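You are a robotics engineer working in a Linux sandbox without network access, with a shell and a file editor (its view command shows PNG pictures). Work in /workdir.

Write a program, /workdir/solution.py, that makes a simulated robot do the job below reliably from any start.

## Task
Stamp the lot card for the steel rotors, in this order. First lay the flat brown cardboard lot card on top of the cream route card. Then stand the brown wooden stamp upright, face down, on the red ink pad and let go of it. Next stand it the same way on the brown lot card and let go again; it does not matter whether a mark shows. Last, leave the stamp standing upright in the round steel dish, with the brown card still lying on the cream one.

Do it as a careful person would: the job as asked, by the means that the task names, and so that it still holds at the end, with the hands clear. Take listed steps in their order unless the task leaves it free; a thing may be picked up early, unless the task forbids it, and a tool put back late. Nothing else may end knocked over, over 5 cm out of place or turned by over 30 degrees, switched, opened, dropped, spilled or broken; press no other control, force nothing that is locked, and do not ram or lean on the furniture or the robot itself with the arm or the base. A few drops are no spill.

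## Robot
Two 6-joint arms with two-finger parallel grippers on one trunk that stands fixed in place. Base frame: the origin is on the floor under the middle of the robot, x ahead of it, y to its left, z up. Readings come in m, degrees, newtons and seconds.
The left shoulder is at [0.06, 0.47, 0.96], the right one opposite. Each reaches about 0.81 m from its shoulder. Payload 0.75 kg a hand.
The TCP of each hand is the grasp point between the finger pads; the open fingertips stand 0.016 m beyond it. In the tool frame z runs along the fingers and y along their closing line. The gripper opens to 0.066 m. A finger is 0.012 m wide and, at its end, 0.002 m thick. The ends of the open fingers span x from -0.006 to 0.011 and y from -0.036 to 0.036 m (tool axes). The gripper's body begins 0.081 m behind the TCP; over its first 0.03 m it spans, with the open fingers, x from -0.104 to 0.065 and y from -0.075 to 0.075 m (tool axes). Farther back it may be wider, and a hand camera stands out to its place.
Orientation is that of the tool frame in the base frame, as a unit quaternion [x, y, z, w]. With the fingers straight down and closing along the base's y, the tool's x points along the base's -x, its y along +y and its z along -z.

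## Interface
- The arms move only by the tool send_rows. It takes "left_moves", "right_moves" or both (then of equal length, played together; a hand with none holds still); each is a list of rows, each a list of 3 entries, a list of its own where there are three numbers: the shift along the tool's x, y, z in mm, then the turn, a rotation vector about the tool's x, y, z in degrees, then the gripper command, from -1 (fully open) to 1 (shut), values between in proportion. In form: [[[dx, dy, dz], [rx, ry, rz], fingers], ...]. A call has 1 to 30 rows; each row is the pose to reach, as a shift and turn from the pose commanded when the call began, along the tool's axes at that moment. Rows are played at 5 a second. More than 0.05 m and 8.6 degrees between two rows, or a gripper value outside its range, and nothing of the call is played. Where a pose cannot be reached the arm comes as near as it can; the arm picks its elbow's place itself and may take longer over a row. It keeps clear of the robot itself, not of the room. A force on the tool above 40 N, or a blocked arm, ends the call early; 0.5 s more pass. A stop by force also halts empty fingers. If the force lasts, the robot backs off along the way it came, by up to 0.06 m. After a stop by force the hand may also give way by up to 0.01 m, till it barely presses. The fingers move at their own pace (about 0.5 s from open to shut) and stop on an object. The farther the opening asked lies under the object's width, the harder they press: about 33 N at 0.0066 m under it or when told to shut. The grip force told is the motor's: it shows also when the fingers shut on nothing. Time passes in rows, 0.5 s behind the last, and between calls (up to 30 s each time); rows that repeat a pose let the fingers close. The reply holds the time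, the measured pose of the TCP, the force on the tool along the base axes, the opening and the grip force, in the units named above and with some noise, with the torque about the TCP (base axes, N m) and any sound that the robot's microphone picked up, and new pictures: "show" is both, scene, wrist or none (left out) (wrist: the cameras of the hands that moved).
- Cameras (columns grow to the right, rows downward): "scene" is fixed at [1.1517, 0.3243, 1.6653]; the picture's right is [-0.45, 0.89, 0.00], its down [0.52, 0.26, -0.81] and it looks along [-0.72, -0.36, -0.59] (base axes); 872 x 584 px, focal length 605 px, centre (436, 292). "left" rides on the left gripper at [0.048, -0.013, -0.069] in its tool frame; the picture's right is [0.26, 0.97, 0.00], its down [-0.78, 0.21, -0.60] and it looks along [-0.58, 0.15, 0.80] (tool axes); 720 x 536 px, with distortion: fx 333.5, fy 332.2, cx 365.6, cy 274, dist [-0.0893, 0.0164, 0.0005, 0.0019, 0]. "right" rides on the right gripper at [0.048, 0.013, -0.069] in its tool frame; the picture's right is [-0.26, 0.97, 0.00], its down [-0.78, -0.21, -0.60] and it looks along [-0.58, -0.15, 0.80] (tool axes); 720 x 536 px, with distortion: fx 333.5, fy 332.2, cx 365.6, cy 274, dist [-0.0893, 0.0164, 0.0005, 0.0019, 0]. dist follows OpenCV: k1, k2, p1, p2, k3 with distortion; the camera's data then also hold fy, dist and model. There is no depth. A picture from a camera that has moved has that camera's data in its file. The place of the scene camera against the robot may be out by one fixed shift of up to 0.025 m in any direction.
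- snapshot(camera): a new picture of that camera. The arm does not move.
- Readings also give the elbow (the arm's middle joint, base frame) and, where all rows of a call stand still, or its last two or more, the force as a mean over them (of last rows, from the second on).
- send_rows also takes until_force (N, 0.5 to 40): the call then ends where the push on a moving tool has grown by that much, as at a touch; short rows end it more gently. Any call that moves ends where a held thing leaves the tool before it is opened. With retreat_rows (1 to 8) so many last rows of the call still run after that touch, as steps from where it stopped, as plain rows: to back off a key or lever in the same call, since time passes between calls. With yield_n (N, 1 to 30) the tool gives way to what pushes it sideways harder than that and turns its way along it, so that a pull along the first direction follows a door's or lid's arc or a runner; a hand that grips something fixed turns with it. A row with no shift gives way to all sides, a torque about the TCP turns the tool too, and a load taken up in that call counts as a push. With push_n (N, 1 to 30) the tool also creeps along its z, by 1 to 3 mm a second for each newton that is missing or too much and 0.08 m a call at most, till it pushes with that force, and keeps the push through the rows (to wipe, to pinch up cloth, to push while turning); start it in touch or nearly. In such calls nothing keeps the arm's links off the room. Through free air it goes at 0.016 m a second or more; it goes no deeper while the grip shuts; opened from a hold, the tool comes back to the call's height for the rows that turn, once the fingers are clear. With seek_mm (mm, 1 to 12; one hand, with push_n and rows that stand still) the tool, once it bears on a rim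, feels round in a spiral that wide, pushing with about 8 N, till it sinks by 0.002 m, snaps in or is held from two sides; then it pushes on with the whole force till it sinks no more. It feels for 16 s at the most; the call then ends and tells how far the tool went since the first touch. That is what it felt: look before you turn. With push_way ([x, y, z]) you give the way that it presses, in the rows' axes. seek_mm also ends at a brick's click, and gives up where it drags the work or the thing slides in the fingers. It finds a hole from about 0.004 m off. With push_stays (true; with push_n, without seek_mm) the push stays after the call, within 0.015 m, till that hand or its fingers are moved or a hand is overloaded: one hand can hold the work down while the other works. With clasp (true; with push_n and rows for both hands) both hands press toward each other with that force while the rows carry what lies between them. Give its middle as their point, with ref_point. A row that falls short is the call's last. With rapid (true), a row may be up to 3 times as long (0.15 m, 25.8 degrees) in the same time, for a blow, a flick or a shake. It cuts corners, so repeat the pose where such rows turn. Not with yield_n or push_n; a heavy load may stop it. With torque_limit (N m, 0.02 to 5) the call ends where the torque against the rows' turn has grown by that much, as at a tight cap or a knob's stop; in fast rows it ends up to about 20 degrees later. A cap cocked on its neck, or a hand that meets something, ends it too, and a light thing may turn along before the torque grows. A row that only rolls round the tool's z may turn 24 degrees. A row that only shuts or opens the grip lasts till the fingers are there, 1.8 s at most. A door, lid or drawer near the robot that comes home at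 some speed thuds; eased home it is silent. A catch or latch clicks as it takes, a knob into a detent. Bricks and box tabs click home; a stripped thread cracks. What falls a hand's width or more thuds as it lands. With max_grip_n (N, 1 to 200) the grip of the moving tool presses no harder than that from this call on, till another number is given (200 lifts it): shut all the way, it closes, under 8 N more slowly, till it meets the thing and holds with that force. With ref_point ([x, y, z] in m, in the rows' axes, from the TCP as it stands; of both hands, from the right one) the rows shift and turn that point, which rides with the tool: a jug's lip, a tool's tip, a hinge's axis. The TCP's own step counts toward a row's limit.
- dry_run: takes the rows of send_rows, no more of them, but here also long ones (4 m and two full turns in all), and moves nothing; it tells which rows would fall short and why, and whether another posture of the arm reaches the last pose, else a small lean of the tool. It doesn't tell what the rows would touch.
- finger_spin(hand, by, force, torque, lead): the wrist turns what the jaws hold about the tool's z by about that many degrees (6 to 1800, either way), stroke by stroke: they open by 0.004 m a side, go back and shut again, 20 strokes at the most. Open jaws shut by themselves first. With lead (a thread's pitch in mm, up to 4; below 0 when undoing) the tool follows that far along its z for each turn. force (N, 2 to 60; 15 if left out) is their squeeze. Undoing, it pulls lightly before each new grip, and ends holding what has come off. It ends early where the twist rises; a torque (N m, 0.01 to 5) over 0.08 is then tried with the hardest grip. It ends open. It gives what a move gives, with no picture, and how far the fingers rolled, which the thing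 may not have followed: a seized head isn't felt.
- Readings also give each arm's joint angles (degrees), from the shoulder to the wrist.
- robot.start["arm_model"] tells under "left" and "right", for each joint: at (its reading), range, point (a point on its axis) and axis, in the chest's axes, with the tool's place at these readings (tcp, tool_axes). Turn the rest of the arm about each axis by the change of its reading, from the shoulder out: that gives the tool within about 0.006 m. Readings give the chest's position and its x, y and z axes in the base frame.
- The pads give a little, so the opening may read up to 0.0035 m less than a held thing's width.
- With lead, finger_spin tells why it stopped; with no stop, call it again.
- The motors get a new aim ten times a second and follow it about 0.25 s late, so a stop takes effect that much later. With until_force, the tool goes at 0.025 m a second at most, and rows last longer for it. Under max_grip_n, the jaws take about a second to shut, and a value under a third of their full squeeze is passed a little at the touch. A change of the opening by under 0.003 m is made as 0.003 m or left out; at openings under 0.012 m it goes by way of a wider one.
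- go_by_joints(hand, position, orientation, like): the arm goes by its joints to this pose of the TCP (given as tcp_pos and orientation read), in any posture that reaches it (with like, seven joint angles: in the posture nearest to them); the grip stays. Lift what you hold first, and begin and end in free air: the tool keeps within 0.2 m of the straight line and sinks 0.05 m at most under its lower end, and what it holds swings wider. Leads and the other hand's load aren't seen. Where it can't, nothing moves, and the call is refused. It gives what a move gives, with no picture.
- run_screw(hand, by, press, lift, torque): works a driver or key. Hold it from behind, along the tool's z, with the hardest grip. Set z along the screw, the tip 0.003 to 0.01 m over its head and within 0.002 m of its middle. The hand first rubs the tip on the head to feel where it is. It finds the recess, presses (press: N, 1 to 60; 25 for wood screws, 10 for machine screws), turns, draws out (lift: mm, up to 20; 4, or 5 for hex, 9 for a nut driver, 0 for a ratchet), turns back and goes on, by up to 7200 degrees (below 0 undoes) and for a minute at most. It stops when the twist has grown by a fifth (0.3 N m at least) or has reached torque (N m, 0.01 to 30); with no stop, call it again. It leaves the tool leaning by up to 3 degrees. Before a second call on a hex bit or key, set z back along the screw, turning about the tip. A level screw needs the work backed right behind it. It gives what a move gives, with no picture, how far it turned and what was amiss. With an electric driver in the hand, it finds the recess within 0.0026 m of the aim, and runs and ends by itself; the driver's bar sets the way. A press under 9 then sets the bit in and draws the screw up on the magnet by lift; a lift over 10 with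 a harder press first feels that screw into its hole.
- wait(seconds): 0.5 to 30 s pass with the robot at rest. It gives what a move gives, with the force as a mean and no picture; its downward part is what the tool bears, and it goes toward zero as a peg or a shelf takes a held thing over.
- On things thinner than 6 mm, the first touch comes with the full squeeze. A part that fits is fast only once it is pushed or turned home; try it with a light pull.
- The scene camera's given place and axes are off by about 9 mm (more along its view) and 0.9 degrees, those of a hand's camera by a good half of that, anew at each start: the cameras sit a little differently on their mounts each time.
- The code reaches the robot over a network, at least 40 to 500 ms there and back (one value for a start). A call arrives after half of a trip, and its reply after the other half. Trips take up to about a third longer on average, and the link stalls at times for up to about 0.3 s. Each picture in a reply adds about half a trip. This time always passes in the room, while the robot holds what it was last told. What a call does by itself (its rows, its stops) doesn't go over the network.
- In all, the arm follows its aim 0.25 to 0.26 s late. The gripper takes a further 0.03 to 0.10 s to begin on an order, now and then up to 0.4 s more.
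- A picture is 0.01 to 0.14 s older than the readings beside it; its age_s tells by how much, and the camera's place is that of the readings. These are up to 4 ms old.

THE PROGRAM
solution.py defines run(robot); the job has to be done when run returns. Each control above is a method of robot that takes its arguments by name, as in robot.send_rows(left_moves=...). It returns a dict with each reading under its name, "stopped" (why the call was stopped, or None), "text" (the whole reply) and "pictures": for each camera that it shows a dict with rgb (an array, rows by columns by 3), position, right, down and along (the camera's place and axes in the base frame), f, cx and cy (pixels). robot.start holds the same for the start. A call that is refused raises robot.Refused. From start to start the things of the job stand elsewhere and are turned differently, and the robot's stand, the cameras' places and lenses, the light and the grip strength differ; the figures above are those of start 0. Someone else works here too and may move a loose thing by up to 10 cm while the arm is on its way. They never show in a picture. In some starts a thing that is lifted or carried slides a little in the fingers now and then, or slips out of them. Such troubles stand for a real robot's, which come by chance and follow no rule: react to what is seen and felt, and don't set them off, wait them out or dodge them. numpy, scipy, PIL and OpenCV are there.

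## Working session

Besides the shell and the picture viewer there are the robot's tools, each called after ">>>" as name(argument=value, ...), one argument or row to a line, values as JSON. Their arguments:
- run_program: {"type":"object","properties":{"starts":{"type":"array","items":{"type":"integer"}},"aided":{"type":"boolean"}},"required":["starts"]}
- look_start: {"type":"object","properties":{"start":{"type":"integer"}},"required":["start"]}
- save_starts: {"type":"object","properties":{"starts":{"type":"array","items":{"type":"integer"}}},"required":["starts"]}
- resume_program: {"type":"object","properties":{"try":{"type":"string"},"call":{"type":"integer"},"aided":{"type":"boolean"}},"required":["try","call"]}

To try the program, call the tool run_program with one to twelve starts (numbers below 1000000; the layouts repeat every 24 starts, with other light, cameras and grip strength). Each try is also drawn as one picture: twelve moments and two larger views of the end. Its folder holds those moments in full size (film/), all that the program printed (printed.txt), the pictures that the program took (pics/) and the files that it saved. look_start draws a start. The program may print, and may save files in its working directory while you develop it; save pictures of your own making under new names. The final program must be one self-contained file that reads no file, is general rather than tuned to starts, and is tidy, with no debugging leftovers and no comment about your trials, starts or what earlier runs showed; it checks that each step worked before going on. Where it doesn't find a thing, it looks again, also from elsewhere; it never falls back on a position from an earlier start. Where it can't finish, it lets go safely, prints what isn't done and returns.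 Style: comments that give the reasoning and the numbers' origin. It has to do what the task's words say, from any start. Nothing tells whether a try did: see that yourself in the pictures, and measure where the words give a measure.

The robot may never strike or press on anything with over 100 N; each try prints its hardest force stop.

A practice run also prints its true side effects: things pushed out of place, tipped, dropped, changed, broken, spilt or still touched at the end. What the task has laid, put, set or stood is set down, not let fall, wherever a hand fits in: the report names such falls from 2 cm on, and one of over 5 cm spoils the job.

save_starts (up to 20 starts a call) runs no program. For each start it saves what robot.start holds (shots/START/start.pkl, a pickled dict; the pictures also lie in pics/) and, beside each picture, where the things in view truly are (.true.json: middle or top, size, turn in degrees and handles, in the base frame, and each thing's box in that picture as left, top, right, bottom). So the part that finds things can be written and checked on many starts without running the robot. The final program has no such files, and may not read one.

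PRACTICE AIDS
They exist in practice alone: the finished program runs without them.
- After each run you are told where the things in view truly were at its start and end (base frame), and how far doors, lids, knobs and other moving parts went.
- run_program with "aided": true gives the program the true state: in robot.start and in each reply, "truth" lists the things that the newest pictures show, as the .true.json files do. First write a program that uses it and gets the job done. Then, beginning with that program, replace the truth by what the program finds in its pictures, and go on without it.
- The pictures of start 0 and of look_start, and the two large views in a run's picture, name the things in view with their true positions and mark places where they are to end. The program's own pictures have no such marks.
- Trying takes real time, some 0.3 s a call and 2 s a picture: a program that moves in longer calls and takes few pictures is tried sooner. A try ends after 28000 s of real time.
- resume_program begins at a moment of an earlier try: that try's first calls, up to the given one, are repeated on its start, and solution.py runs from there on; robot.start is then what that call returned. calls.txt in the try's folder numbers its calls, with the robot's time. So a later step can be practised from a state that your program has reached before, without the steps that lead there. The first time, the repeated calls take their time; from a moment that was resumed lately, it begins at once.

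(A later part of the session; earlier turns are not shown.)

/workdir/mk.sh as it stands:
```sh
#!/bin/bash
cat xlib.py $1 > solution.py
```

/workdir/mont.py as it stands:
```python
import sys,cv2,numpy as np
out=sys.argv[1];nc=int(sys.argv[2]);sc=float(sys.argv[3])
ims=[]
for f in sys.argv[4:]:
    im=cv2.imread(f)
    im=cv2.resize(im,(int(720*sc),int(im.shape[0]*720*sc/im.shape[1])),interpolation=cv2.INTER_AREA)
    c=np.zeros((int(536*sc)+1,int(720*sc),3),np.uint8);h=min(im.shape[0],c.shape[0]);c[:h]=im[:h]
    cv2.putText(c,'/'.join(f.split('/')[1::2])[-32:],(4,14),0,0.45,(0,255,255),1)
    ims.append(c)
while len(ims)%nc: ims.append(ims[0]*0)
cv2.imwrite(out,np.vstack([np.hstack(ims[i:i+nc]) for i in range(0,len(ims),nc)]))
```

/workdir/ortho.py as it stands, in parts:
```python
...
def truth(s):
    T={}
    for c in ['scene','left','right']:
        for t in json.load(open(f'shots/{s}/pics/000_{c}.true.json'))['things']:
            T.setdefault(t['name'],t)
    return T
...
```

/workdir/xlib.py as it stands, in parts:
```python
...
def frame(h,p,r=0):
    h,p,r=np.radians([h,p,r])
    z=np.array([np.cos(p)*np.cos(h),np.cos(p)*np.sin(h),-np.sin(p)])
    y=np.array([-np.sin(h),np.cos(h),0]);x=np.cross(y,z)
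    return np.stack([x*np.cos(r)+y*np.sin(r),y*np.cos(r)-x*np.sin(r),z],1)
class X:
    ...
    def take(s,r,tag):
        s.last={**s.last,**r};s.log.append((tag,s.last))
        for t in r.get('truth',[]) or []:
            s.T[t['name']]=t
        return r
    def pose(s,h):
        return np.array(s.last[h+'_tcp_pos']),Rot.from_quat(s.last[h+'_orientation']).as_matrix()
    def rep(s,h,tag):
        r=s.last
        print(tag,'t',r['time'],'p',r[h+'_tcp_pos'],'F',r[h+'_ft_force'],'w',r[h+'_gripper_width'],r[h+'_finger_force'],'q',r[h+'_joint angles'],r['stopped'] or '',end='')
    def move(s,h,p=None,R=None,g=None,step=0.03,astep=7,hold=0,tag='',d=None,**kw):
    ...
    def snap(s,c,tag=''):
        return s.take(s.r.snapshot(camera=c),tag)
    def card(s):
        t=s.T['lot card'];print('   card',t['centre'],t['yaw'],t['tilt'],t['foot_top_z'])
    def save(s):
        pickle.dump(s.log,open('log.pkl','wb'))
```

View /workdir/pics/o.png

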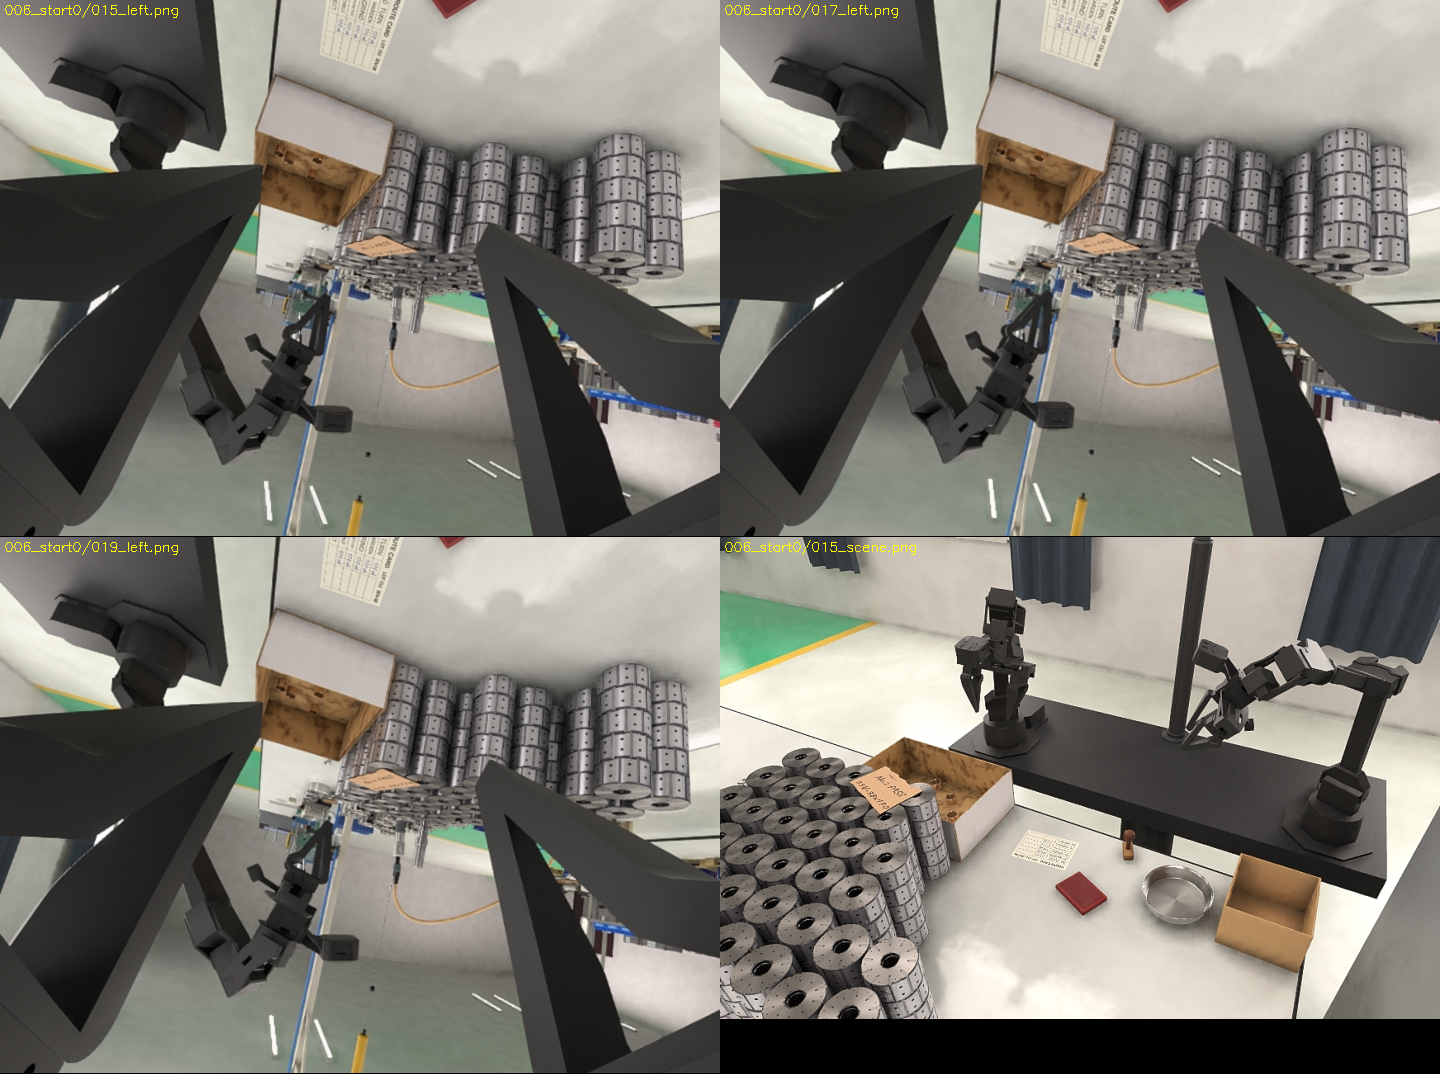

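```bash
cd /workdir; cat > kin.py <<'E'
import numpy as np
from xlib import frame
from scipy.spatial.transform import Rotation as Rot
SH={'left':np.array([0.06,0.47,0.96]),'right':np.array([0.06,-0.47,0.96])}
L1,L2,L3,OFF=0.3058,0.300,0.2,11.24
def ik(h,p,R):
    w=p-L3*R[:,2]-SH[h];r=np.hypot(w[0],w[1]);d=np.linalg.norm(w)
    c=(d*d-L1*L1-L2*L2)/(2*L1*L2)
    if abs(c)>1:return None
    b=np.arccos(c);a=np.arctan2(r,w[2])-np.arctan2(L2*np.sin(b),L1+L2*np.cos(b));y=np.arctan2(w[1],w[0])
    F=Rot.from_euler('ZY',[y,a+b]).as_matrix()
    q4,q5,q6=Rot.from_matrix(F.T@R).as_euler('ZYZ',degrees=True)
    return np.array([np.degrees(y),np.degrees(a)-OFF,0,np.degrees(b)+OFF,q4,q5,q6])
if __name__=='__main__':
    import pickle
    np.set_printoptions(precision=1,suppress=True)
    for tag,r in pickle.load(open('runs/006_start0/log.pkl','rb'))[8:16]:
        for h in SH:
            print(h,ik(h,np.array(r[h+'_tcp_pos']),Rot.from_quat(r[h+'_orientation']).as_matrix()),r[h+'_joint angles'])
    from ortho import truth
    for s in range(24):
        T=truth(s);row=[]
        for n,z in [('inspection stamp',0.857),('ink pad',0.871),('route card',0.86),('dish',0.865)]:
            c=np.array(T[n].get('centre',T[n].get('top')));t=''
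            for h in SH:
                best=0
                for pit in range(90,10,-5):
                    hd=np.degrees(np.arctan2(c[1]-SH[h][1],c[0]-SH[h][0]))
                    q=[ik(h,np.array([c[0],c[1],z+dz]),frame(hd,pit)) for dz in (0,0.06)]
                    if all(k is not None and k[3]>30 for k in q):best=pit;break
                t+=' %s%2d'%(h[0],best)
            row.append(n[:5]+t)
        print(s,*row,sep=' | ',end='');print('  box',T['shipping box']['centre'] if 'shipping box' in T else None, T['route card']['centre'])
E
python3 kin.py
```

```text
left [  0.  -18.6   0.   88.1  -0.1 110.9  -0.2] [0.0, -18.6, 0.0, 88.2, 0.1, 110.8, 0.2]
right [  2.7  17.1   0.   80.1  16.   44.  -24. ] [2.7, 17.1, 0.0, 80.1, 16.1, 44.1, -24.0]
left [  0.  -18.6   0.   88.1  -0.1 110.9  -0.2] [0.0, -18.6, 0.0, 88.2, 0.2, 110.8, 0.2]
right [  2.6  11.2   0.   88.3  16.7  42.4 -24.8] [2.6, 11.3, 0.0, 88.3, 16.8, 42.4, -25.0]
left [ -0.  -18.6   0.   88.1  -0.1 110.9  -0.2] [0.0, -18.6, 0.0, 88.2, 0.2, 110.8, 0.2]
right [  2.7  11.2   0.   75.6  13.2  56.5 -20.4] [2.7, 11.3, 0.0, 75.6, 13.3, 56.5, -20.5]
left [ -0.  -18.6   0.   88.1  -0.1 110.9  -0.2] [0.0, -18.6, 0.0, 88.2, 0.2, 110.8, 0.2]
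right [ 35.3  31.3   0.   16.2  -6.7 119.1  24.7] [35.3, 31.5, 0.0, 16.1, -6.7, 119.2, 24.6]
left [-28.6   3.    0.   66.8 -33.   80.6  47.4] [28.7, 3.1, 0.0, 66.8, 32.9, 80.7, -47.4]
right [ 35.4  32.5   0.   13.8  -6.8 120.4  24.6] [35.4, 31.9, 0.0, 15.1, -6.8, 119.8, 24.7]
left [-28.7   3.2   0.   66.6 -33.1  80.6  47.5] [28.7, 3.2, 0.0, 66.5, 33.0, 80.6, -47.5]
right [ 35.9  32.2   0.   14.5  -7.2 120.6  28.8] [35.9, 32.5, 0.0, 13.9, -7.2, 121.0, 28.7]
left [-28.7   3.2   0.   66.6 -33.1  80.6  47.5] [28.7, 3.2, 0.0, 66.5, 33.0, 80.6, -47.5]
right [ 35.9  32.2   0.   14.5  -7.2 120.6  28.8] [35.9, 32.5, 0.0, 13.9, -7.2, 121.0, 28.7]
left [-28.7   3.2   0.   66.5 -33.2  80.6  47.6] [28.7, 3.3, 0.0, 66.5, 33.0, 80.6, -47.6]
right [ 36.2  34.2   0.   12.   -6.8 122.3  26.1] [36.1, 33.0, 0.0, 14.4, -6.6, 121.1, 26.3]
0 | inspe l90 r85 | ink p l70 r70 | route l55 r90 | dish l90 r30  box [0.4, 0.38, 0.855] [0.4, -0.135, 0.8]
1 | inspe l90 r55 | ink p l80 r60 | route l90 r90 | dish l90 r 0  box None [0.35, 0.015, 0.8]
2 | inspe l90 r65 | ink p l90 r60 | route l90 r90 | dish l90 r 0  box None [0.35, 0.015, 0.8]
3 | inspe l90 r80 | ink p l75 r65 | route l75 r90 | dish l90 r 0  box [0.35, 0.43, 0.855] [0.35, -0.085, 0.8]
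4 | inspe l90 r80 | ink p l65 r70 | route l55 r90 | dish l90 r25  box [0.4, 0.38, 0.855] [0.4, -0.135, 0.8]
5 | inspe l90 r90 | ink p l85 r75 | route l55 r90 | dish l90 r25  box [0.4, 0.38, 0.855] [0.4, -0.135, 0.8]
6 | inspe l90 r90 | ink p l70 r65 | route l75 r90 | dish l90 r20  box [0.35, 0.43, 0.855] [0.35, -0.085, 0.8]
7 | inspe l90 r80 | ink p l80 r55 | route l75 r90 | dish l90 r25  box [0.35, 0.43, 0.855] [0.35, -0.085, 0.8]
8 | inspe l90 r55 | ink p l90 r45 | route l90 r90 | dish l90 r 0  box None [0.35, 0.015, 0.8]
9 | inspe l90 r65 | ink p l90 r55 | route l90 r90 | dish l90 r 0  box None [0.35, 0.015, 0.8]
10 | inspe l90 r80 | ink p l75 r65 | route l75 r90 | dish l90 r 0  box [0.35, 0.43, 0.855] [0.35, -0.085, 0.8]
11 | inspe l90 r70 | ink p l90 r60 | route l85 r90 | dish l90 r 0  box None [0.35, -0.035, 0.8]
12 | inspe l90 r90 | ink p l85 r85 | route l60 r90 | dish l90 r40  box [0.35, 0.38, 0.855] [0.35, -0.135, 0.8]
13 | inspe l90 r65 | ink p l90 r45 | route l90 r90 | dish l90 r 0  box None [0.35, 0.015, 0.8]
14 | inspe l75 r90 | ink p l75 r50 | route l40 r90 | dish l90 r55  box [0.4, 0.33, 0.855] [0.4, -0.185, 0.8]
15 | inspe l90 r60 | ink p l80 r55 | route l90 r90 | dish l90 r 0  box None [0.35, 0.015, 0.8]
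16 | inspe l85 r90 | ink p l55 r80 | route l40 r90 | dish l85 r35  box [0.4, 0.33, 0.855] [0.4, -0.185, 0.8]
17 | inspe l90 r80 | ink p l60 r65 | route l55 r90 | dish l90 r45  box [0.4, 0.38, 0.855] [0.4, -0.135, 0.8]
18 | inspe l90 r80 | ink p l75 r65 | route l75 r90 | dish l90 r15  box None [0.35, -0.085, 0.8]
19 | inspe l75 r90 | ink p l55 r90 | route l45 r90 | dish l90 r55  box [0.35, 0.33, 0.855] [0.35, -0.185, 0.8]
20 | inspe l90 r80 | ink p l80 r65 | route l85 r90 | dish l90 r 0  box [0.35, 0.48, 0.855] [0.35, -0.035, 0.8]
21 | inspe l90 r90 | ink p l80 r75 | route l60 r90 | dish l90 r45  box [0.35, 0.38, 0.855] [0.35, -0.135, 0.8]
22 | inspe l90 r75 | ink p l80 r65 | route l75 r90 | dish l90 r 0  box [0.35, 0.43, 0.855] [0.35, -0.085, 0.8]
23 | inspe l90 r90 | ink p l65 r80 | route l60 r90 | dish l90 r45  box [0.35, 0.38, 0.855] [0.35, -0.135, 0.8]
```

```bash
cd /workdir; python3 - <<'E'
s=open('xlib.py').read()
s=s.replace("    def card(s):","""    def servo(s,h,p,R,tol=0.002,n=4,**kw):
        for k in range(n):
            s.move(h,p,R,**kw)
            if np.linalg.norm(s.pose(h)[0]-p)<tol:break
    def joints(s,h,p,R,like=None):
        kw={} if like is None else dict(like=list(like))
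        s.take(s.r.go_by_joints(hand=h,position=list(p),orientation=list(Rot.from_matrix(R).as_quat()),**kw),'j');s.rep(h,'joints');print()
    def card(s):""")
open('xlib.py','w').write(s)
E
cat > e4.py <<'E'
def u(h): return np.array([np.cos(np.radians(h)),np.sin(np.radians(h)),0])
def run(robot):
    x=X(robot);h='right'
    c=np.array(x.T['lot card']['centre']);route=np.array(x.T['route card']['centre'])
    try:
        x.move('left',[0.3,0.45,1.17],frame(0,90),tag='park')
        x.move(h,[0.35,c[1]-0.1,1.2],frame(0,85),tag='a')
        R=frame(0,50)
        x.move(h,c+[-0.08,0,0.10],R,tag='d',g=-0.3)
        x.move(h,c+[0.005,0,0.06],R,tag='d')
        x.move(h,c+[0.005,0,0.035],R,tag='d',step=0.01)
        x.move(h,d=[0,0,-0.02],tag='step',step=0.005)
        x.move(h,d=[-0.150,-0.055,0],step=0.006,tag='drag',show='wrist');x.card()
        x.move(h,d=[0,0,0.08],tag='up',show='both');x.card()
        t=x.T['lot card'];k=np.array(t['centre']);hd=-29+t['yaw']+90
        edge=k-0.046*u(hd)-0.015*u(hd+90)
        x.move(h,edge-0.05*u(hd)+[0,0,0.09],frame(hd,50),tag='back',g=-1)
        x.move(h,edge-0.07*u(hd)+[0,0,0.07],frame(hd,5,90),tag='turn',show='both')
        R=frame(hd,2,90)
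        x.servo(h,edge-0.06*u(hd)+[0,0,0.004],R,tag='down')
        x.servo(h,edge-0.03*u(hd)+[0,0,0.002],R,tag='near',step=0.008)
        x.snap('right')
        x.move(h,edge+0.003*u(hd)+[0,0,0.002],R,tag='in',step=0.006,show='both');x.card()
        x.move(h,g=1,hold=6,tag='shut',show='both');x.card()
        x.move(h,d=[0,0,0.04],step=0.01,tag='lift',show='both');x.card()
    finally:
        x.save()
E
./mk.sh e4.py
```

```text
(no output)
```

>>> run_program(
  starts=[1],
  aided=true,
)

```text
start 1: the program ran to its end; ended at 36 s after 22 calls; force stops 0; side effects: none; picture: runs/007_start1/film.png
truly, at the start (base frame, m): lot card middle [0.659, -0.254, 1.02], turned -90.0 degrees; route card middle [0.35, 0.015, 0.8], turned -84.0 degrees; inspection stamp middle [0.336, 0.171, 0.835], turned -35.0 degrees; ink pad middle [0.481, 0.051, 0.807], turned -55.0 degrees; dish top [0.446, 0.312, 0.814], turned -15.0 degrees; large rotor middle [0.532, -0.522, 0.997], turned -85.0 degrees; large rotor middle [0.532, -0.522, 0.953], turned -81.0 degrees; large rotor middle [0.537, -0.439, 0.997], turned -72.0 degrees; large rotor middle [0.532, -0.521, 0.909], turned -70.0 degrees; large rotor middle [0.537, -0.439, 0.953], turned -56.0 degrees; large rotor middle [0.617, -0.526, 0.997], turned -78.0 degrees; bronze bush middle [0.37, -0.452, 0.814], turned -90.0 degrees; large rotor middle [0.532, -0.522, 0.866], turned -88.0 degrees; bronze bush middle [0.303, -0.402, 0.814], turned -90.0 degrees; large rotor middle [0.529, -0.356, 0.997], turned -82.0 degrees; large rotor middle [0.617, -0.526, 0.953], turned -67.0 degrees
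truly, at the end (base frame, m): lot card middle [0.522, -0.311, 1.02], turned -89.0 degrees; route card middle [0.35, 0.015, 0.8], turned -84.0 degrees; inspection stamp middle [0.336, 0.171, 0.835], turned -35.0 degrees; ink pad middle [0.481, 0.051, 0.807], turned -55.0 degrees; dish top [0.446, 0.312, 0.814], turned -15.0 degrees; large rotor middle [0.537, -0.274, 0.997], turned -60.0 degrees; large rotor middle [0.522, -0.191, 0.997], turned -57.0 degrees; large rotor middle [0.529, -0.357, 0.997], turned -82.0 degrees; large rotor middle [0.537, -0.273, 0.953], turned -88.0 degrees; large rotor middle [0.522, -0.191, 0.953], turned -86.0 degrees; large rotor middle [0.53, -0.356, 0.953], turned -72.0 degrees; large rotor middle [0.605, -0.196, 0.997], turned -60.0 degrees; large rotor middle [0.62, -0.278, 0.997], turned -86.0 degrees; large rotor middle [0.537, -0.439, 0.997], turned -72.0 degrees; large rotor middle [0.618, -0.361, 0.997], turned -60.0 degrees; large rotor middle [0.537, -0.273, 0.909], turned -58.0 degrees
9.0 0 [1.018, 1.021]
up t 19.6 p [0.519, -0.308, 1.1018] F [0.1, 0.6, -9.1] w 0.0429 0.0 q [26.0, 2.4, 0.0, 87.5, -19.5, 56.2, 31.8]  err [ -0.3   1.1 -19.7] [-1.1  2.   0.4]
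   card [0.522, -0.311, 1.02] -89.0 0 [1.018, 1.021]
back t 21.4 p [0.4279, -0.2792, 1.1164] F [3.6, 2.2, -2.6] w 0.0659 0.1 q [44.9, -0.6, 0.0, 89.3, -39.2, 79.7, 75.9]  err [-2.3 -0.   6.4] [-0.2 -0.8  0.3]
turn t 24.3 p [0.4158, -0.273, 1.1124] F [1.8, 0.0, 5.4] w 0.0659 0.0 q [56.3, -5.2, 0.0, 114.2, -79.0, 72.3, 175.1]  err [ 3.3 -3.2 22.4] [-13.9  17.8  11.4]
down t 25.2 p [0.4158, -0.2739, 1.1113] F [-2.3, -7.5, -0.4] w 0.0659 0.1 q [56.3, -4.9, 0.0, 114.2, -79.0, 72.8, 175.1]  err [-5.6  0.6 87.3] [-13.2  20.8  10.4]
down t 26.0 p [0.4158, -0.2739, 1.1113] F [-1.5, -7.3, 0.0] w 0.0659 0.0 q [56.3, -4.9, 0.0, 114.2, -79.0, 72.8, 175.1]  err [-5.6  0.6 87.3] [-13.2  20.8  10.4]
down t 26.7 p [0.4159, -0.2737, 1.1108] F [-4.6, -7.4, -0.2] w 0.0659 0.0 q [56.3, -4.8, 0.0, 114.2, -79.0, 72.8, 175.1]  err [-5.5  0.8 86.8] [-13.1  20.8  10.5]
down t 27.5 p [0.416, -0.2736, 1.1108] F [-5.6, -8.0, -1.7] w 0.0659 0.1 q [56.3, -4.8, 0.0, 114.1, -79.0, 72.8, 175.1]  err [-5.4  0.9 86.8] [-13.1  20.8  10.5]
near t 28.3 p [0.4164, -0.2733, 1.1099] F [-7.2, -8.8, -3.2] w 0.0659 0.0 q [56.3, -4.7, 0.0, 114.1, -79.0, 72.8, 175.1]  err [-31.5  15.3  87.9] [-13.2  20.8  10.4]
near t 29.0 p [0.4166, -0.2732, 1.1088] F [-8.2, -11.4, -4.0] w 0.0659 0.1 q [56.3, -4.4, 0.0, 114.0, -78.8, 72.9, 175.1]  err [-31.3  15.4  86.8] [-13.1  21.   10.3]
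near t 29.8 p [0.4168, -0.2728, 1.1093] F [-6.1, -11.0, -4.3] w 0.0659 0.0 q [56.3, -4.4, 0.0, 113.8, -78.7, 73.0, 175.1]  err [-31.1  15.8  87.3] [-13.   21.   10.2]
near t 30.6 p [0.4173, -0.2733, 1.1095] F [-6.8, -7.7, -2.9] w 0.0659 0.0 q [56.2, -4.4, 0.0, 113.8, -78.7, 73.0, 175.1]  err [-30.6  15.3  87.5] [-12.9  21.   10.1]
in t 31.4 p [0.4179, -0.2732, 1.1084] F [-7.7, -11.4, -2.8] w 0.0659 0.0 q [56.1, -4.1, 0.0, 113.6, -78.7, 73.0, 175.1]  err [-59.1  30.9  86.4] [-13.2  21.1  10. ]
   card [0.522, -0.311, 1.02] -89.0 0 [1.018, 1.021]
shut t 33.9 p [0.4187, -0.2736, 1.109] F [-5.4, -4.8, -0.6] w 0.0 25.4 q [56.0, -4.1, 0.0, 113.6, -78.8, 73.0, 175.1]  err [ 0.8 -0.4  0.6] [ 0.2 -0.  -0.2]
   card [0.522, -0.311, 1.02] -89.0 0 [1.018, 1.021]
lift t 35.5 p [0.4217, -0.2697, 1.1386] F [1.5, -0.9, -8.8] w 0.0 25.5 q [56.0, -4.5, 0.0, 107.9, -76.7, 74.8, 167.7]  err [  3.    3.9 -10.4] [-1.2  0.7 -0.1]
   card [0.522, -0.311, 1.02] -89.0 0 [1.018, 1.021]
```

```bash
cd /workdir; cat runs/007_start1/printed.txt; python3 mont.py pics/o.png 3 0.8 $(ls runs/007_start1/pics/*_right.png | tail -6) $(ls runs/007_start1/pics/*_scene.png | tail -3)
```

```text
park t 3.0 p [0.304, 0.4518, 1.1665] F [11.1, -1.1, 8.9] w 0.0659 0.0 q [3.7, -17.5, 0.0, 87.6, 0.7, 111.0, 3.9]  err [ 4.   1.8 -3.5] [-0.6  1.1 -0. ]
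a t 5.8 p [0.3507, -0.3555, 1.1954] F [-10.8, -6.3, -15.0] w 0.0659 0.1 q [23.1, -6.1, 0.0, 70.4, -2.7, 111.5, 22.0]  err [ 0.7 -1.5 -4.6] [-0.7  0.2 -0. ]
d t 8.1 p [0.5746, -0.2543, 1.1177] F [-17.3, -10.4, -9.2] w 0.0429 0.1 q [29.2, 17.8, 0.0, 63.6, -20.4, 64.8, 32.3]  err [-4.4 -0.3 -2.3] [-0.4  0.7 -0.2]
d t 9.5 p [0.6678, -0.249, 1.0803] F [-27.7, -11.8, -12.4] w 0.0429 0.0 q [24.8, 39.8, 0.0, 34.7, -16.9, 68.7, 25.3]  err [3.8 5.  0.3] [-0.2 -0.3  0.2]
d t 10.8 p [0.6674, -0.2506, 1.0434] F [30.5, 15.0, 9.3] w 0.0432 0.0 q [24.5, 38.1, 0.0, 44.3, -17.0, 62.3, 27.4]  err [  3.4   3.4 -11.6] [-0.   1.1  0.1]
step t 12.5 p [0.6671, -0.251, 1.0421] F [19.8, 10.2, 15.5] w 0.0429 0.1 q [24.4, 36.2, 0.0, 48.7, -17.7, 58.2, 28.9]  err [-0.3 -0.4 18.7] [ 0.8 -1.7  0.1]
drag t 18.4 p [0.5193, -0.3091, 1.0415] F [15.1, 6.7, 9.2] w 0.0432 0.5 q [25.9, 2.6, 0.0, 99.7, -24.4, 42.7, 39.5]  err [ 2.2 -3.1 -0.6] [-0.   0.  -0.6]
   card [0.524, -0.311, 1.02] -89.0 0 [1.018, 1.021]
up t 19.6 p [0.519, -0.308, 1.1018] F [0.1, 0.6, -9.1] w 0.0429 0.0 q [26.0, 2.4, 0.0, 87.5, -19.5, 56.2, 31.8]  err [ -0.3   1.1 -19.7] [-1.1  2.   0.4]
   card [0.522, -0.311, 1.02] -89.0 0 [1.018, 1.021]
back t 21.4 p [0.4279, -0.2792, 1.1164] F [3.6, 2.2, -2.6] w 0.0659 0.1 q [44.9, -0.6, 0.0, 89.3, -39.2, 79.7, 75.9]  err [-2.3 -0.   6.4] [-0.2 -0.8  0.3]
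turn t 24.3 p [0.4158, -0.273, 1.1124] F [1.8, 0.0, 5.4] w 0.0659 0.0 q [56.3, -5.2, 0.0, 114.2, -79.0, 72.3, 175.1]  err [ 3.3 -3.2 22.4] [-13.9  17.8  11.4]
down t 25.2 p [0.4158, -0.2739, 1.1113] F [-2.3, -7.5, -0.4] w 0.0659 0.1 q [56.3, -4.9, 0.0, 114.2, -79.0, 72.8, 175.1]  err [-5.6  0.6 87.3] [-13.2  20.8  10.4]
down t 26.0 p [0.4158, -0.2739, 1.1113] F [-1.5, -7.3, 0.0] w 0.0659 0.0 q [56.3, -4.9, 0.0, 114.2, -79.0, 72.8, 175.1]  err [-5.6  0.6 87.3] [-13.2  20.8  10.4]
down t 26.7 p [0.4159, -0.2737, 1.1108] F [-4.6, -7.4, -0.2] w 0.0659 0.0 q [56.3, -4.8, 0.0, 114.2, -79.0, 72.8, 175.1]  err [-5.5  0.8 86.8] [-13.1  20.8  10.5]
down t 27.5 p [0.416, -0.2736, 1.1108] F [-5.6, -8.0, -1.7] w 0.0659 0.1 q [56.3, -4.8, 0.0, 114.1, -79.0, 72.8, 175.1]  err [-5.4  0.9 86.8] [-13.1  20.8  10.5]
near t 28.3 p [0.4164, -0.2733, 1.1099] F [-7.2, -8.8, -3.2] w 0.0659 0.0 q [56.3, -4.7, 0.0, 114.1, -79.0, 72.8, 175.1]  err [-31.5  15.3  87.9] [-13.2  20.8  10.4]
near t 29.0 p [0.4166, -0.2732, 1.1088] F [-8.2, -11.4, -4.0] w 0.0659 0.1 q [56.3, -4.4, 0.0, 114.0, -78.8, 72.9, 175.1]  err [-31.3  15.4  86.8] [-13.1  21.   10.3]
near t 29.8 p [0.4168, -0.2728, 1.1093] F [-6.1, -11.0, -4.3] w 0.0659 0.0 q [56.3, -4.4, 0.0, 113.8, -78.7, 73.0, 175.1]  err [-31.1  15.8  87.3] [-13.   21.   10.2]
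near t 30.6 p [0.4173, -0.2733, 1.1095] F [-6.8, -7.7, -2.9] w 0.0659 0.0 q [56.2, -4.4, 0.0, 113.8, -78.7, 73.0, 175.1]  err [-30.6  15.3  87.5] [-12.9  21.   10.1]
in t 31.4 p [0.4179, -0.2732, 1.1084] F [-7.7, -11.4, -2.8] w 0.0659 0.0 q [56.1, -4.1, 0.0, 113.6, -78.7, 73.0, 175.1]  err [-59.1  30.9  86.4] [-13.2  21.1  10. ]
   card [0.522, -0.311, 1.02] -89.0 0 [1.018, 1.021]
shut t 33.9 p [0.4187, -0.2736, 1.109] F [-5.4, -4.8, -0.6] w 0.0 25.4 q [56.0, -4.1, 0.0, 113.6, -78.8, 73.0, 175.1]  err [ 0.8 -0.4  0.6] [ 0.2 -0.  -0.2]
   card [0.522, -0.311, 1.02] -89.0 0 [1.018, 1.021]
lift t 35.5 p [0.4217, -0.2697, 1.1386] F [1.5, -0.9, -8.8] w 0.0 25.5 q [56.0, -4.5, 0.0, 107.9, -76.7, 74.8, 167.7]  err [  3.    3.9 -10.4] [-1.2  0.7 -0.1]
   card [0.522, -0.311, 1.02] -89.0 0 [1.018, 1.021]
```

View /workdir/pics/o.png

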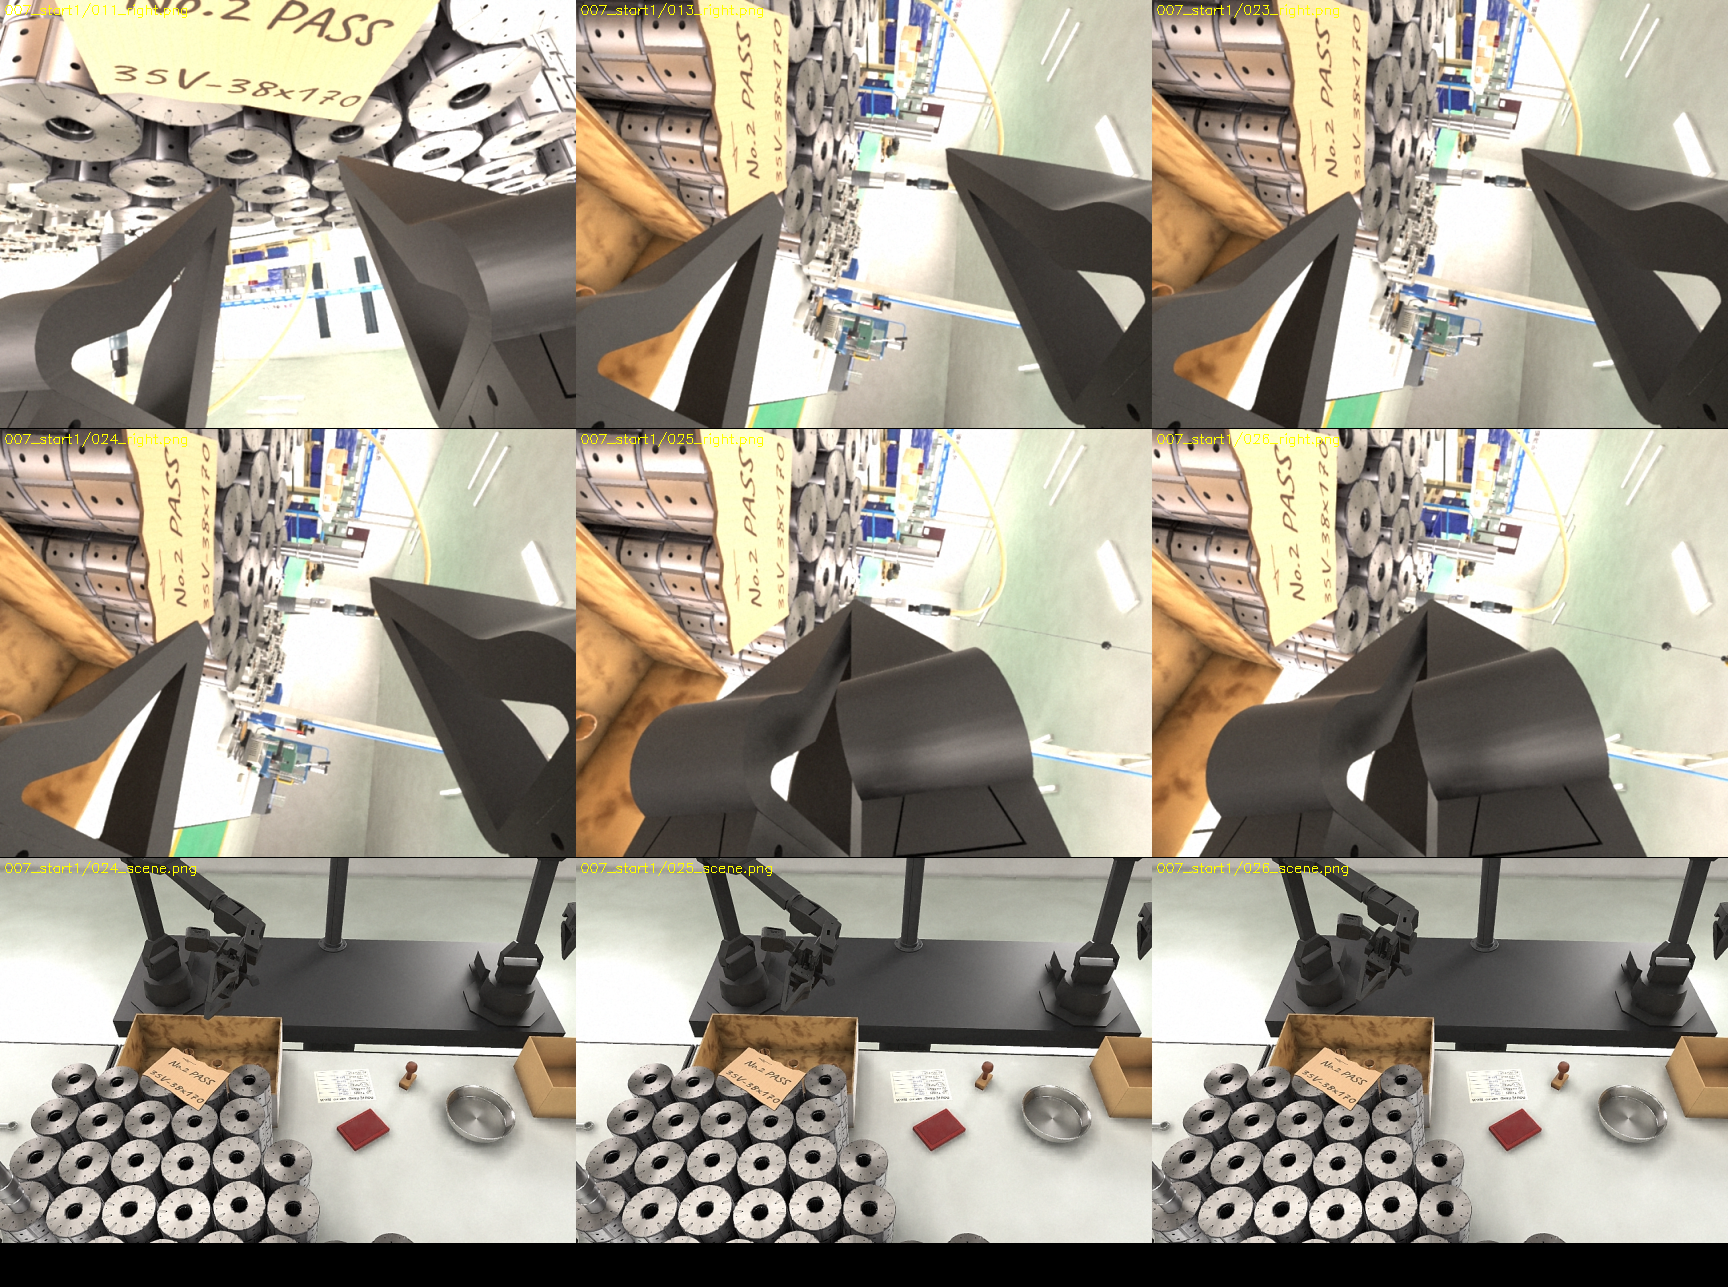

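```bash
cd /workdir; cat runs/007_start1/calls.txt | head -12; cat > e5.py <<'E'
def u(h): return np.array([np.cos(np.radians(h)),np.sin(np.radians(h)),0])
def run(robot):
    x=X(robot);h='right'
    x.snap('scene')
    route=np.array(x.T['route card']['centre'])
    try:
        t=x.T['lot card'];k=np.array(t['centre']);hd=-29+t['yaw']+90
        edge=k-0.046*u(hd)-0.015*u(hd+90)
        x.move(h,edge-0.07*u(hd)+[0,0,0.07],frame(hd,5,-90),tag='turn',show='both')
        R=frame(hd,2,-90)
        x.servo(h,edge-0.06*u(hd)+[0,0,0.010],R,tag='down',tol=0.005)
        x.servo(h,edge-0.03*u(hd)+[0,0,0.005],R,tag='near',step=0.008,tol=0.004)
        x.snap('right')
        x.move(h,edge+0.003*u(hd)+[0,0,0.005],R,tag='in',step=0.006,show='both');x.card()
        x.move(h,g=1,hold=6,tag='shut',show='both');x.card()
        x.move(h,d=[0,0,0.04],step=0.01,tag='lift',show='both');x.card()
        x.move(h,d=[0.0,0.26,0.0],step=0.015,tag='left',show='both');x.card()
        R=frame(35,62,-90)
        tcp=route-0.02*u(35)+[0,0,0.073]
        x.move(h,tcp+[0,0,0.10],R,step=0.015,tag='over',show='both');x.card()
        p0,R0=x.pose(h)
        for hd,pit in [(0,62),(15,62),(35,62),(50,62),(35,50),(35,70)]:
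            for back in (0.02,0.04,0.06):
                p=route-back*u(hd)+[0,0,0.025]
                r=robot.dry_run(right_moves=[[list(R0.T@(p-p0)*1000),list(Rot.from_matrix(R0.T@frame(hd,pit,-90)).as_rotvec(degrees=True)),-1]])
                print(hd,pit,back,r['text'])
    finally:
        x.save()
E
./mk.sh e5.py
```

```text
1 3.0 s send_rows
2 5.8 s send_rows
3 8.1 s send_rows
4 9.5 s send_rows
5 10.8 s send_rows
6 12.5 s send_rows
7 18.4 s send_rows
8 19.6 s send_rows
9 21.4 s send_rows
10 24.3 s send_rows
11 25.2 s send_rows
12 26.0 s send_rows
```

>>> resume_program(
  try="runs/007_start1",
  call=9,
  aided=true,
)

```text
start 1: the program ran to its end; ended at 44 s after 30 calls; force stops 0; side effects: lot card tipped; lot card is still touched; picture: runs/008_start1/film.png
truly, at the start (base frame, m): lot card middle [0.659, -0.254, 1.02], turned -90.0 degrees; route card middle [0.35, 0.015, 0.8], turned -84.0 degrees; inspection stamp middle [0.336, 0.171, 0.835], turned -35.0 degrees; ink pad middle [0.481, 0.051, 0.807], turned -55.0 degrees; dish top [0.446, 0.312, 0.814], turned -15.0 degrees; large rotor middle [0.532, -0.522, 0.997], turned -85.0 degrees; large rotor middle [0.532, -0.522, 0.953], turned -81.0 degrees; large rotor middle [0.537, -0.439, 0.997], turned -72.0 degrees; large rotor middle [0.532, -0.521, 0.909], turned -70.0 degrees; large rotor middle [0.537, -0.439, 0.953], turned -56.0 degrees; large rotor middle [0.617, -0.526, 0.997], turned -78.0 degrees; bronze bush middle [0.37, -0.452, 0.814], turned -90.0 degrees; large rotor middle [0.532, -0.522, 0.866], turned -88.0 degrees; bronze bush middle [0.303, -0.402, 0.814], turned -90.0 degrees; large rotor middle [0.529, -0.356, 0.997], turned -82.0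 degrees; large rotor middle [0.617, -0.526, 0.953], turned -67.0 degrees
truly, at the end (base frame, m): lot card middle [0.359, 0.011, 0.908], turned -43.0 degrees; route card middle [0.35, 0.015, 0.8], turned -84.0 degrees; inspection stamp middle [0.336, 0.171, 0.835], turned -35.0 degrees; ink pad middle [0.481, 0.051, 0.807], turned -55.0 degrees; dish top [0.446, 0.312, 0.814], turned -15.0 degrees; bronze bush middle [0.318, -0.202, 0.814], turned -90.0 degrees; large rotor middle [0.522, -0.191, 0.953], turned -86.0 degrees; large rotor middle [0.522, -0.191, 0.997], turned -57.0 degrees; large rotor middle [0.522, -0.192, 0.909], turned -76.0 degrees; large rotor middle [0.522, -0.192, 0.866], turned -72.0 degrees; bronze bush middle [0.368, -0.252, 0.814], turned -90.0 degrees; large rotor middle [0.522, -0.191, 0.822], turned -77.0 degrees; large rotor middle [0.605, -0.196, 0.953], turned -55.0 degrees; large rotor middle [0.605, -0.196, 0.997], turned -60.0 degrees; bronze bush middle [0.309, -0.302, 0.814], turned -90.0 degrees; large rotor middle [0.605, -0.195, 0.909], turned -87.0 degrees
turn t 25.0 p [0.4127, -0.2688, 1.0975] F [5.0, 8.4, 1.9] w 0.0659 0.1 q [59.0, 4.2, 0.0, 113.8, -86.8, 85.8, 29.2]  err [0.2 1.  7.5] [ 1.2 -0.9 -0.9]
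down t 26.3 p [0.4186, -0.2733, 1.036] F [0.5, 2.5, 5.5] w 0.0659 0.0 q [57.9, 11.2, 0.0, 120.4, -91.6, 85.2, 41.9]  err [-2.8  1.2  6. ] [ 0.2 -0.1  0.5]
down t 27.1 p [0.4219, -0.2765, 1.0283] F [-3.8, -1.1, 3.8] w 0.0659 0.0 q [57.1, 12.5, 0.0, 120.6, -91.9, 85.2, 43.1]  err [ 0.5 -2.  -1.7] [-0.1 -0.1 -0. ]
near t 28.4 p [0.4472, -0.2925, 1.0236] F [-9.4, -9.6, 1.8] w 0.0659 0.0 q [52.1, 13.4, 0.0, 120.4, -95.5, 81.6, 43.3]  err [-0.7 -3.9 -1.4] [-0.7  0.3 -0. ]
near t 29.2 p [0.45, -0.2889, 1.0257] F [-7.3, -11.5, 1.7] w 0.0659 0.0 q [52.1, 13.8, 0.0, 119.3, -95.3, 81.6, 43.1]  err [ 2.1 -0.3  0.7] [-0.2 -0.1 -0.1]
in t 31.1 p [0.4746, -0.3017, 1.0243] F [-10.3, -9.2, 1.7] w 0.0659 0.0 q [47.7, 14.6, 0.0, 118.1, -98.3, 78.0, 43.5]  err [-2.4  2.4 -0.7] [ 0.2 -0.   0.1]
   card [0.522, -0.311, 1.02] -89.0 0 [1.018, 1.021]
shut t 33.5 p [0.4758, -0.301, 1.0241] F [-9.9, -7.7, 2.1] w 0.0019 32.8 q [47.6, 14.9, 0.0, 117.7, -98.3, 78.0, 43.5]  err [ 1.2  0.7 -0.2] [ 0.1 -0.  -0.1]
   card [0.524, -0.313, 1.038] -89.0 3 [1.031, 1.045]
lift t 35.2 p [0.4767, -0.3002, 1.0508] F [-1.5, -0.9, -9.2] w 0.0019 33.1 q [47.6, 11.6, 0.0, 115.9, -97.0, 77.2, 36.5]  err [  0.9   0.8 -13.3] [-1.5  1.1  0.1]
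   card [0.525, -0.313, 1.064] -89.0 2 [1.06, 1.068]
left t 39.4 p [0.4793, -0.0398, 1.068] F [-12.3, -28.8, -2.7] w 0.0019 33.0 q [65.1, 53.8, 0.0, 38.8, -87.8, 92.9, 2.5]  err [ 2.6  0.4 17.2] [ 1.  -0.9  0.2]
   card [0.518, -0.062, 1.079] -92.0 3 [1.071, 1.086]
over t 42.6 p [0.3308, 0.0034, 0.9584] F [2.0, 7.8, -5.2] w 0.0019 33.0 q [65.4, 23.7, 0.0, 80.7, -17.9, 53.4, -52.2]  err [ -2.8  -0.1 -14.6] [-1.4 -0.2  0.2]
   card [0.358, 0.01, 0.913] -43.0 63 [0.819, 1.006]
0 62 0.02 every row is in reach
0 62 0.04 every row is in reach
0 62 0.06 every row is in reach
15 62 0.02 every row is in reach
15 62 0.04 every row is in reach
15 62 0.06 every row is in reach
35 62 0.02 every row is in reach
35 62 0.04 every row is in reach
35 62 0.06 every row is in reach
50 62 0.02 every row is in reach
50 62 0.04 every row is in reach
50 62 0.06 every row is in reach
35 50 0.02 every row is in reach
35 50 0.04 every row is in reach
35 50 0.06 every row is in reach
35 70 0.02 every row is in reach
35 70 0.04 every row is in reach
35 70 0.06 every row is in reach
```

```bash
cd /workdir; d=$(ls -d runs/008*); cat $d/printed.txt; python3 mont.py pics/o.png 3 0.8 $(ls $d/pics/*_right.png | tail -7) $(ls $d/pics/*_scene.png | tail -2)
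```

```text
turn t 25.0 p [0.4127, -0.2688, 1.0975] F [5.0, 8.4, 1.9] w 0.0659 0.1 q [59.0, 4.2, 0.0, 113.8, -86.8, 85.8, 29.2]  err [0.2 1.  7.5] [ 1.2 -0.9 -0.9]
down t 26.3 p [0.4186, -0.2733, 1.036] F [0.5, 2.5, 5.5] w 0.0659 0.0 q [57.9, 11.2, 0.0, 120.4, -91.6, 85.2, 41.9]  err [-2.8  1.2  6. ] [ 0.2 -0.1  0.5]
down t 27.1 p [0.4219, -0.2765, 1.0283] F [-3.8, -1.1, 3.8] w 0.0659 0.0 q [57.1, 12.5, 0.0, 120.6, -91.9, 85.2, 43.1]  err [ 0.5 -2.  -1.7] [-0.1 -0.1 -0. ]
near t 28.4 p [0.4472, -0.2925, 1.0236] F [-9.4, -9.6, 1.8] w 0.0659 0.0 q [52.1, 13.4, 0.0, 120.4, -95.5, 81.6, 43.3]  err [-0.7 -3.9 -1.4] [-0.7  0.3 -0. ]
near t 29.2 p [0.45, -0.2889, 1.0257] F [-7.3, -11.5, 1.7] w 0.0659 0.0 q [52.1, 13.8, 0.0, 119.3, -95.3, 81.6, 43.1]  err [ 2.1 -0.3  0.7] [-0.2 -0.1 -0.1]
in t 31.1 p [0.4746, -0.3017, 1.0243] F [-10.3, -9.2, 1.7] w 0.0659 0.0 q [47.7, 14.6, 0.0, 118.1, -98.3, 78.0, 43.5]  err [-2.4  2.4 -0.7] [ 0.2 -0.   0.1]
   card [0.522, -0.311, 1.02] -89.0 0 [1.018, 1.021]
shut t 33.5 p [0.4758, -0.301, 1.0241] F [-9.9, -7.7, 2.1] w 0.0019 32.8 q [47.6, 14.9, 0.0, 117.7, -98.3, 78.0, 43.5]  err [ 1.2  0.7 -0.2] [ 0.1 -0.  -0.1]
   card [0.524, -0.313, 1.038] -89.0 3 [1.031, 1.045]
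lift t 35.2 p [0.4767, -0.3002, 1.0508] F [-1.5, -0.9, -9.2] w 0.0019 33.1 q [47.6, 11.6, 0.0, 115.9, -97.0, 77.2, 36.5]  err [  0.9   0.8 -13.3] [-1.5  1.1  0.1]
   card [0.525, -0.313, 1.064] -89.0 2 [1.06, 1.068]
left t 39.4 p [0.4793, -0.0398, 1.068] F [-12.3, -28.8, -2.7] w 0.0019 33.0 q [65.1, 53.8, 0.0, 38.8, -87.8, 92.9, 2.5]  err [ 2.6  0.4 17.2] [ 1.  -0.9  0.2]
   card [0.518, -0.062, 1.079] -92.0 3 [1.071, 1.086]
over t 42.6 p [0.3308, 0.0034, 0.9584] F [2.0, 7.8, -5.2] w 0.0019 33.0 q [65.4, 23.7, 0.0, 80.7, -17.9, 53.4, -52.2]  err [ -2.8  -0.1 -14.6] [-1.4 -0.2  0.2]
   card [0.358, 0.01, 0.913] -43.0 63 [0.819, 1.006]
0 62 0.02 every row is in reach
0 62 0.04 every row is in reach
0 62 0.06 every row is in reach
15 62 0.02 every row is in reach
15 62 0.04 every row is in reach
15 62 0.06 every row is in reach
35 62 0.02 every row is in reach
35 62 0.04 every row is in reach
35 62 0.06 every row is in reach
50 62 0.02 every row is in reach
50 62 0.04 every row is in reach
50 62 0.06 every row is in reach
35 50 0.02 every row is in reach
35 50 0.04 every row is in reach
35 50 0.06 every row is in reach
35 70 0.02 every row is in reach
35 70 0.04 every row is in reach
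35 70 0.06 every row is in reach
```

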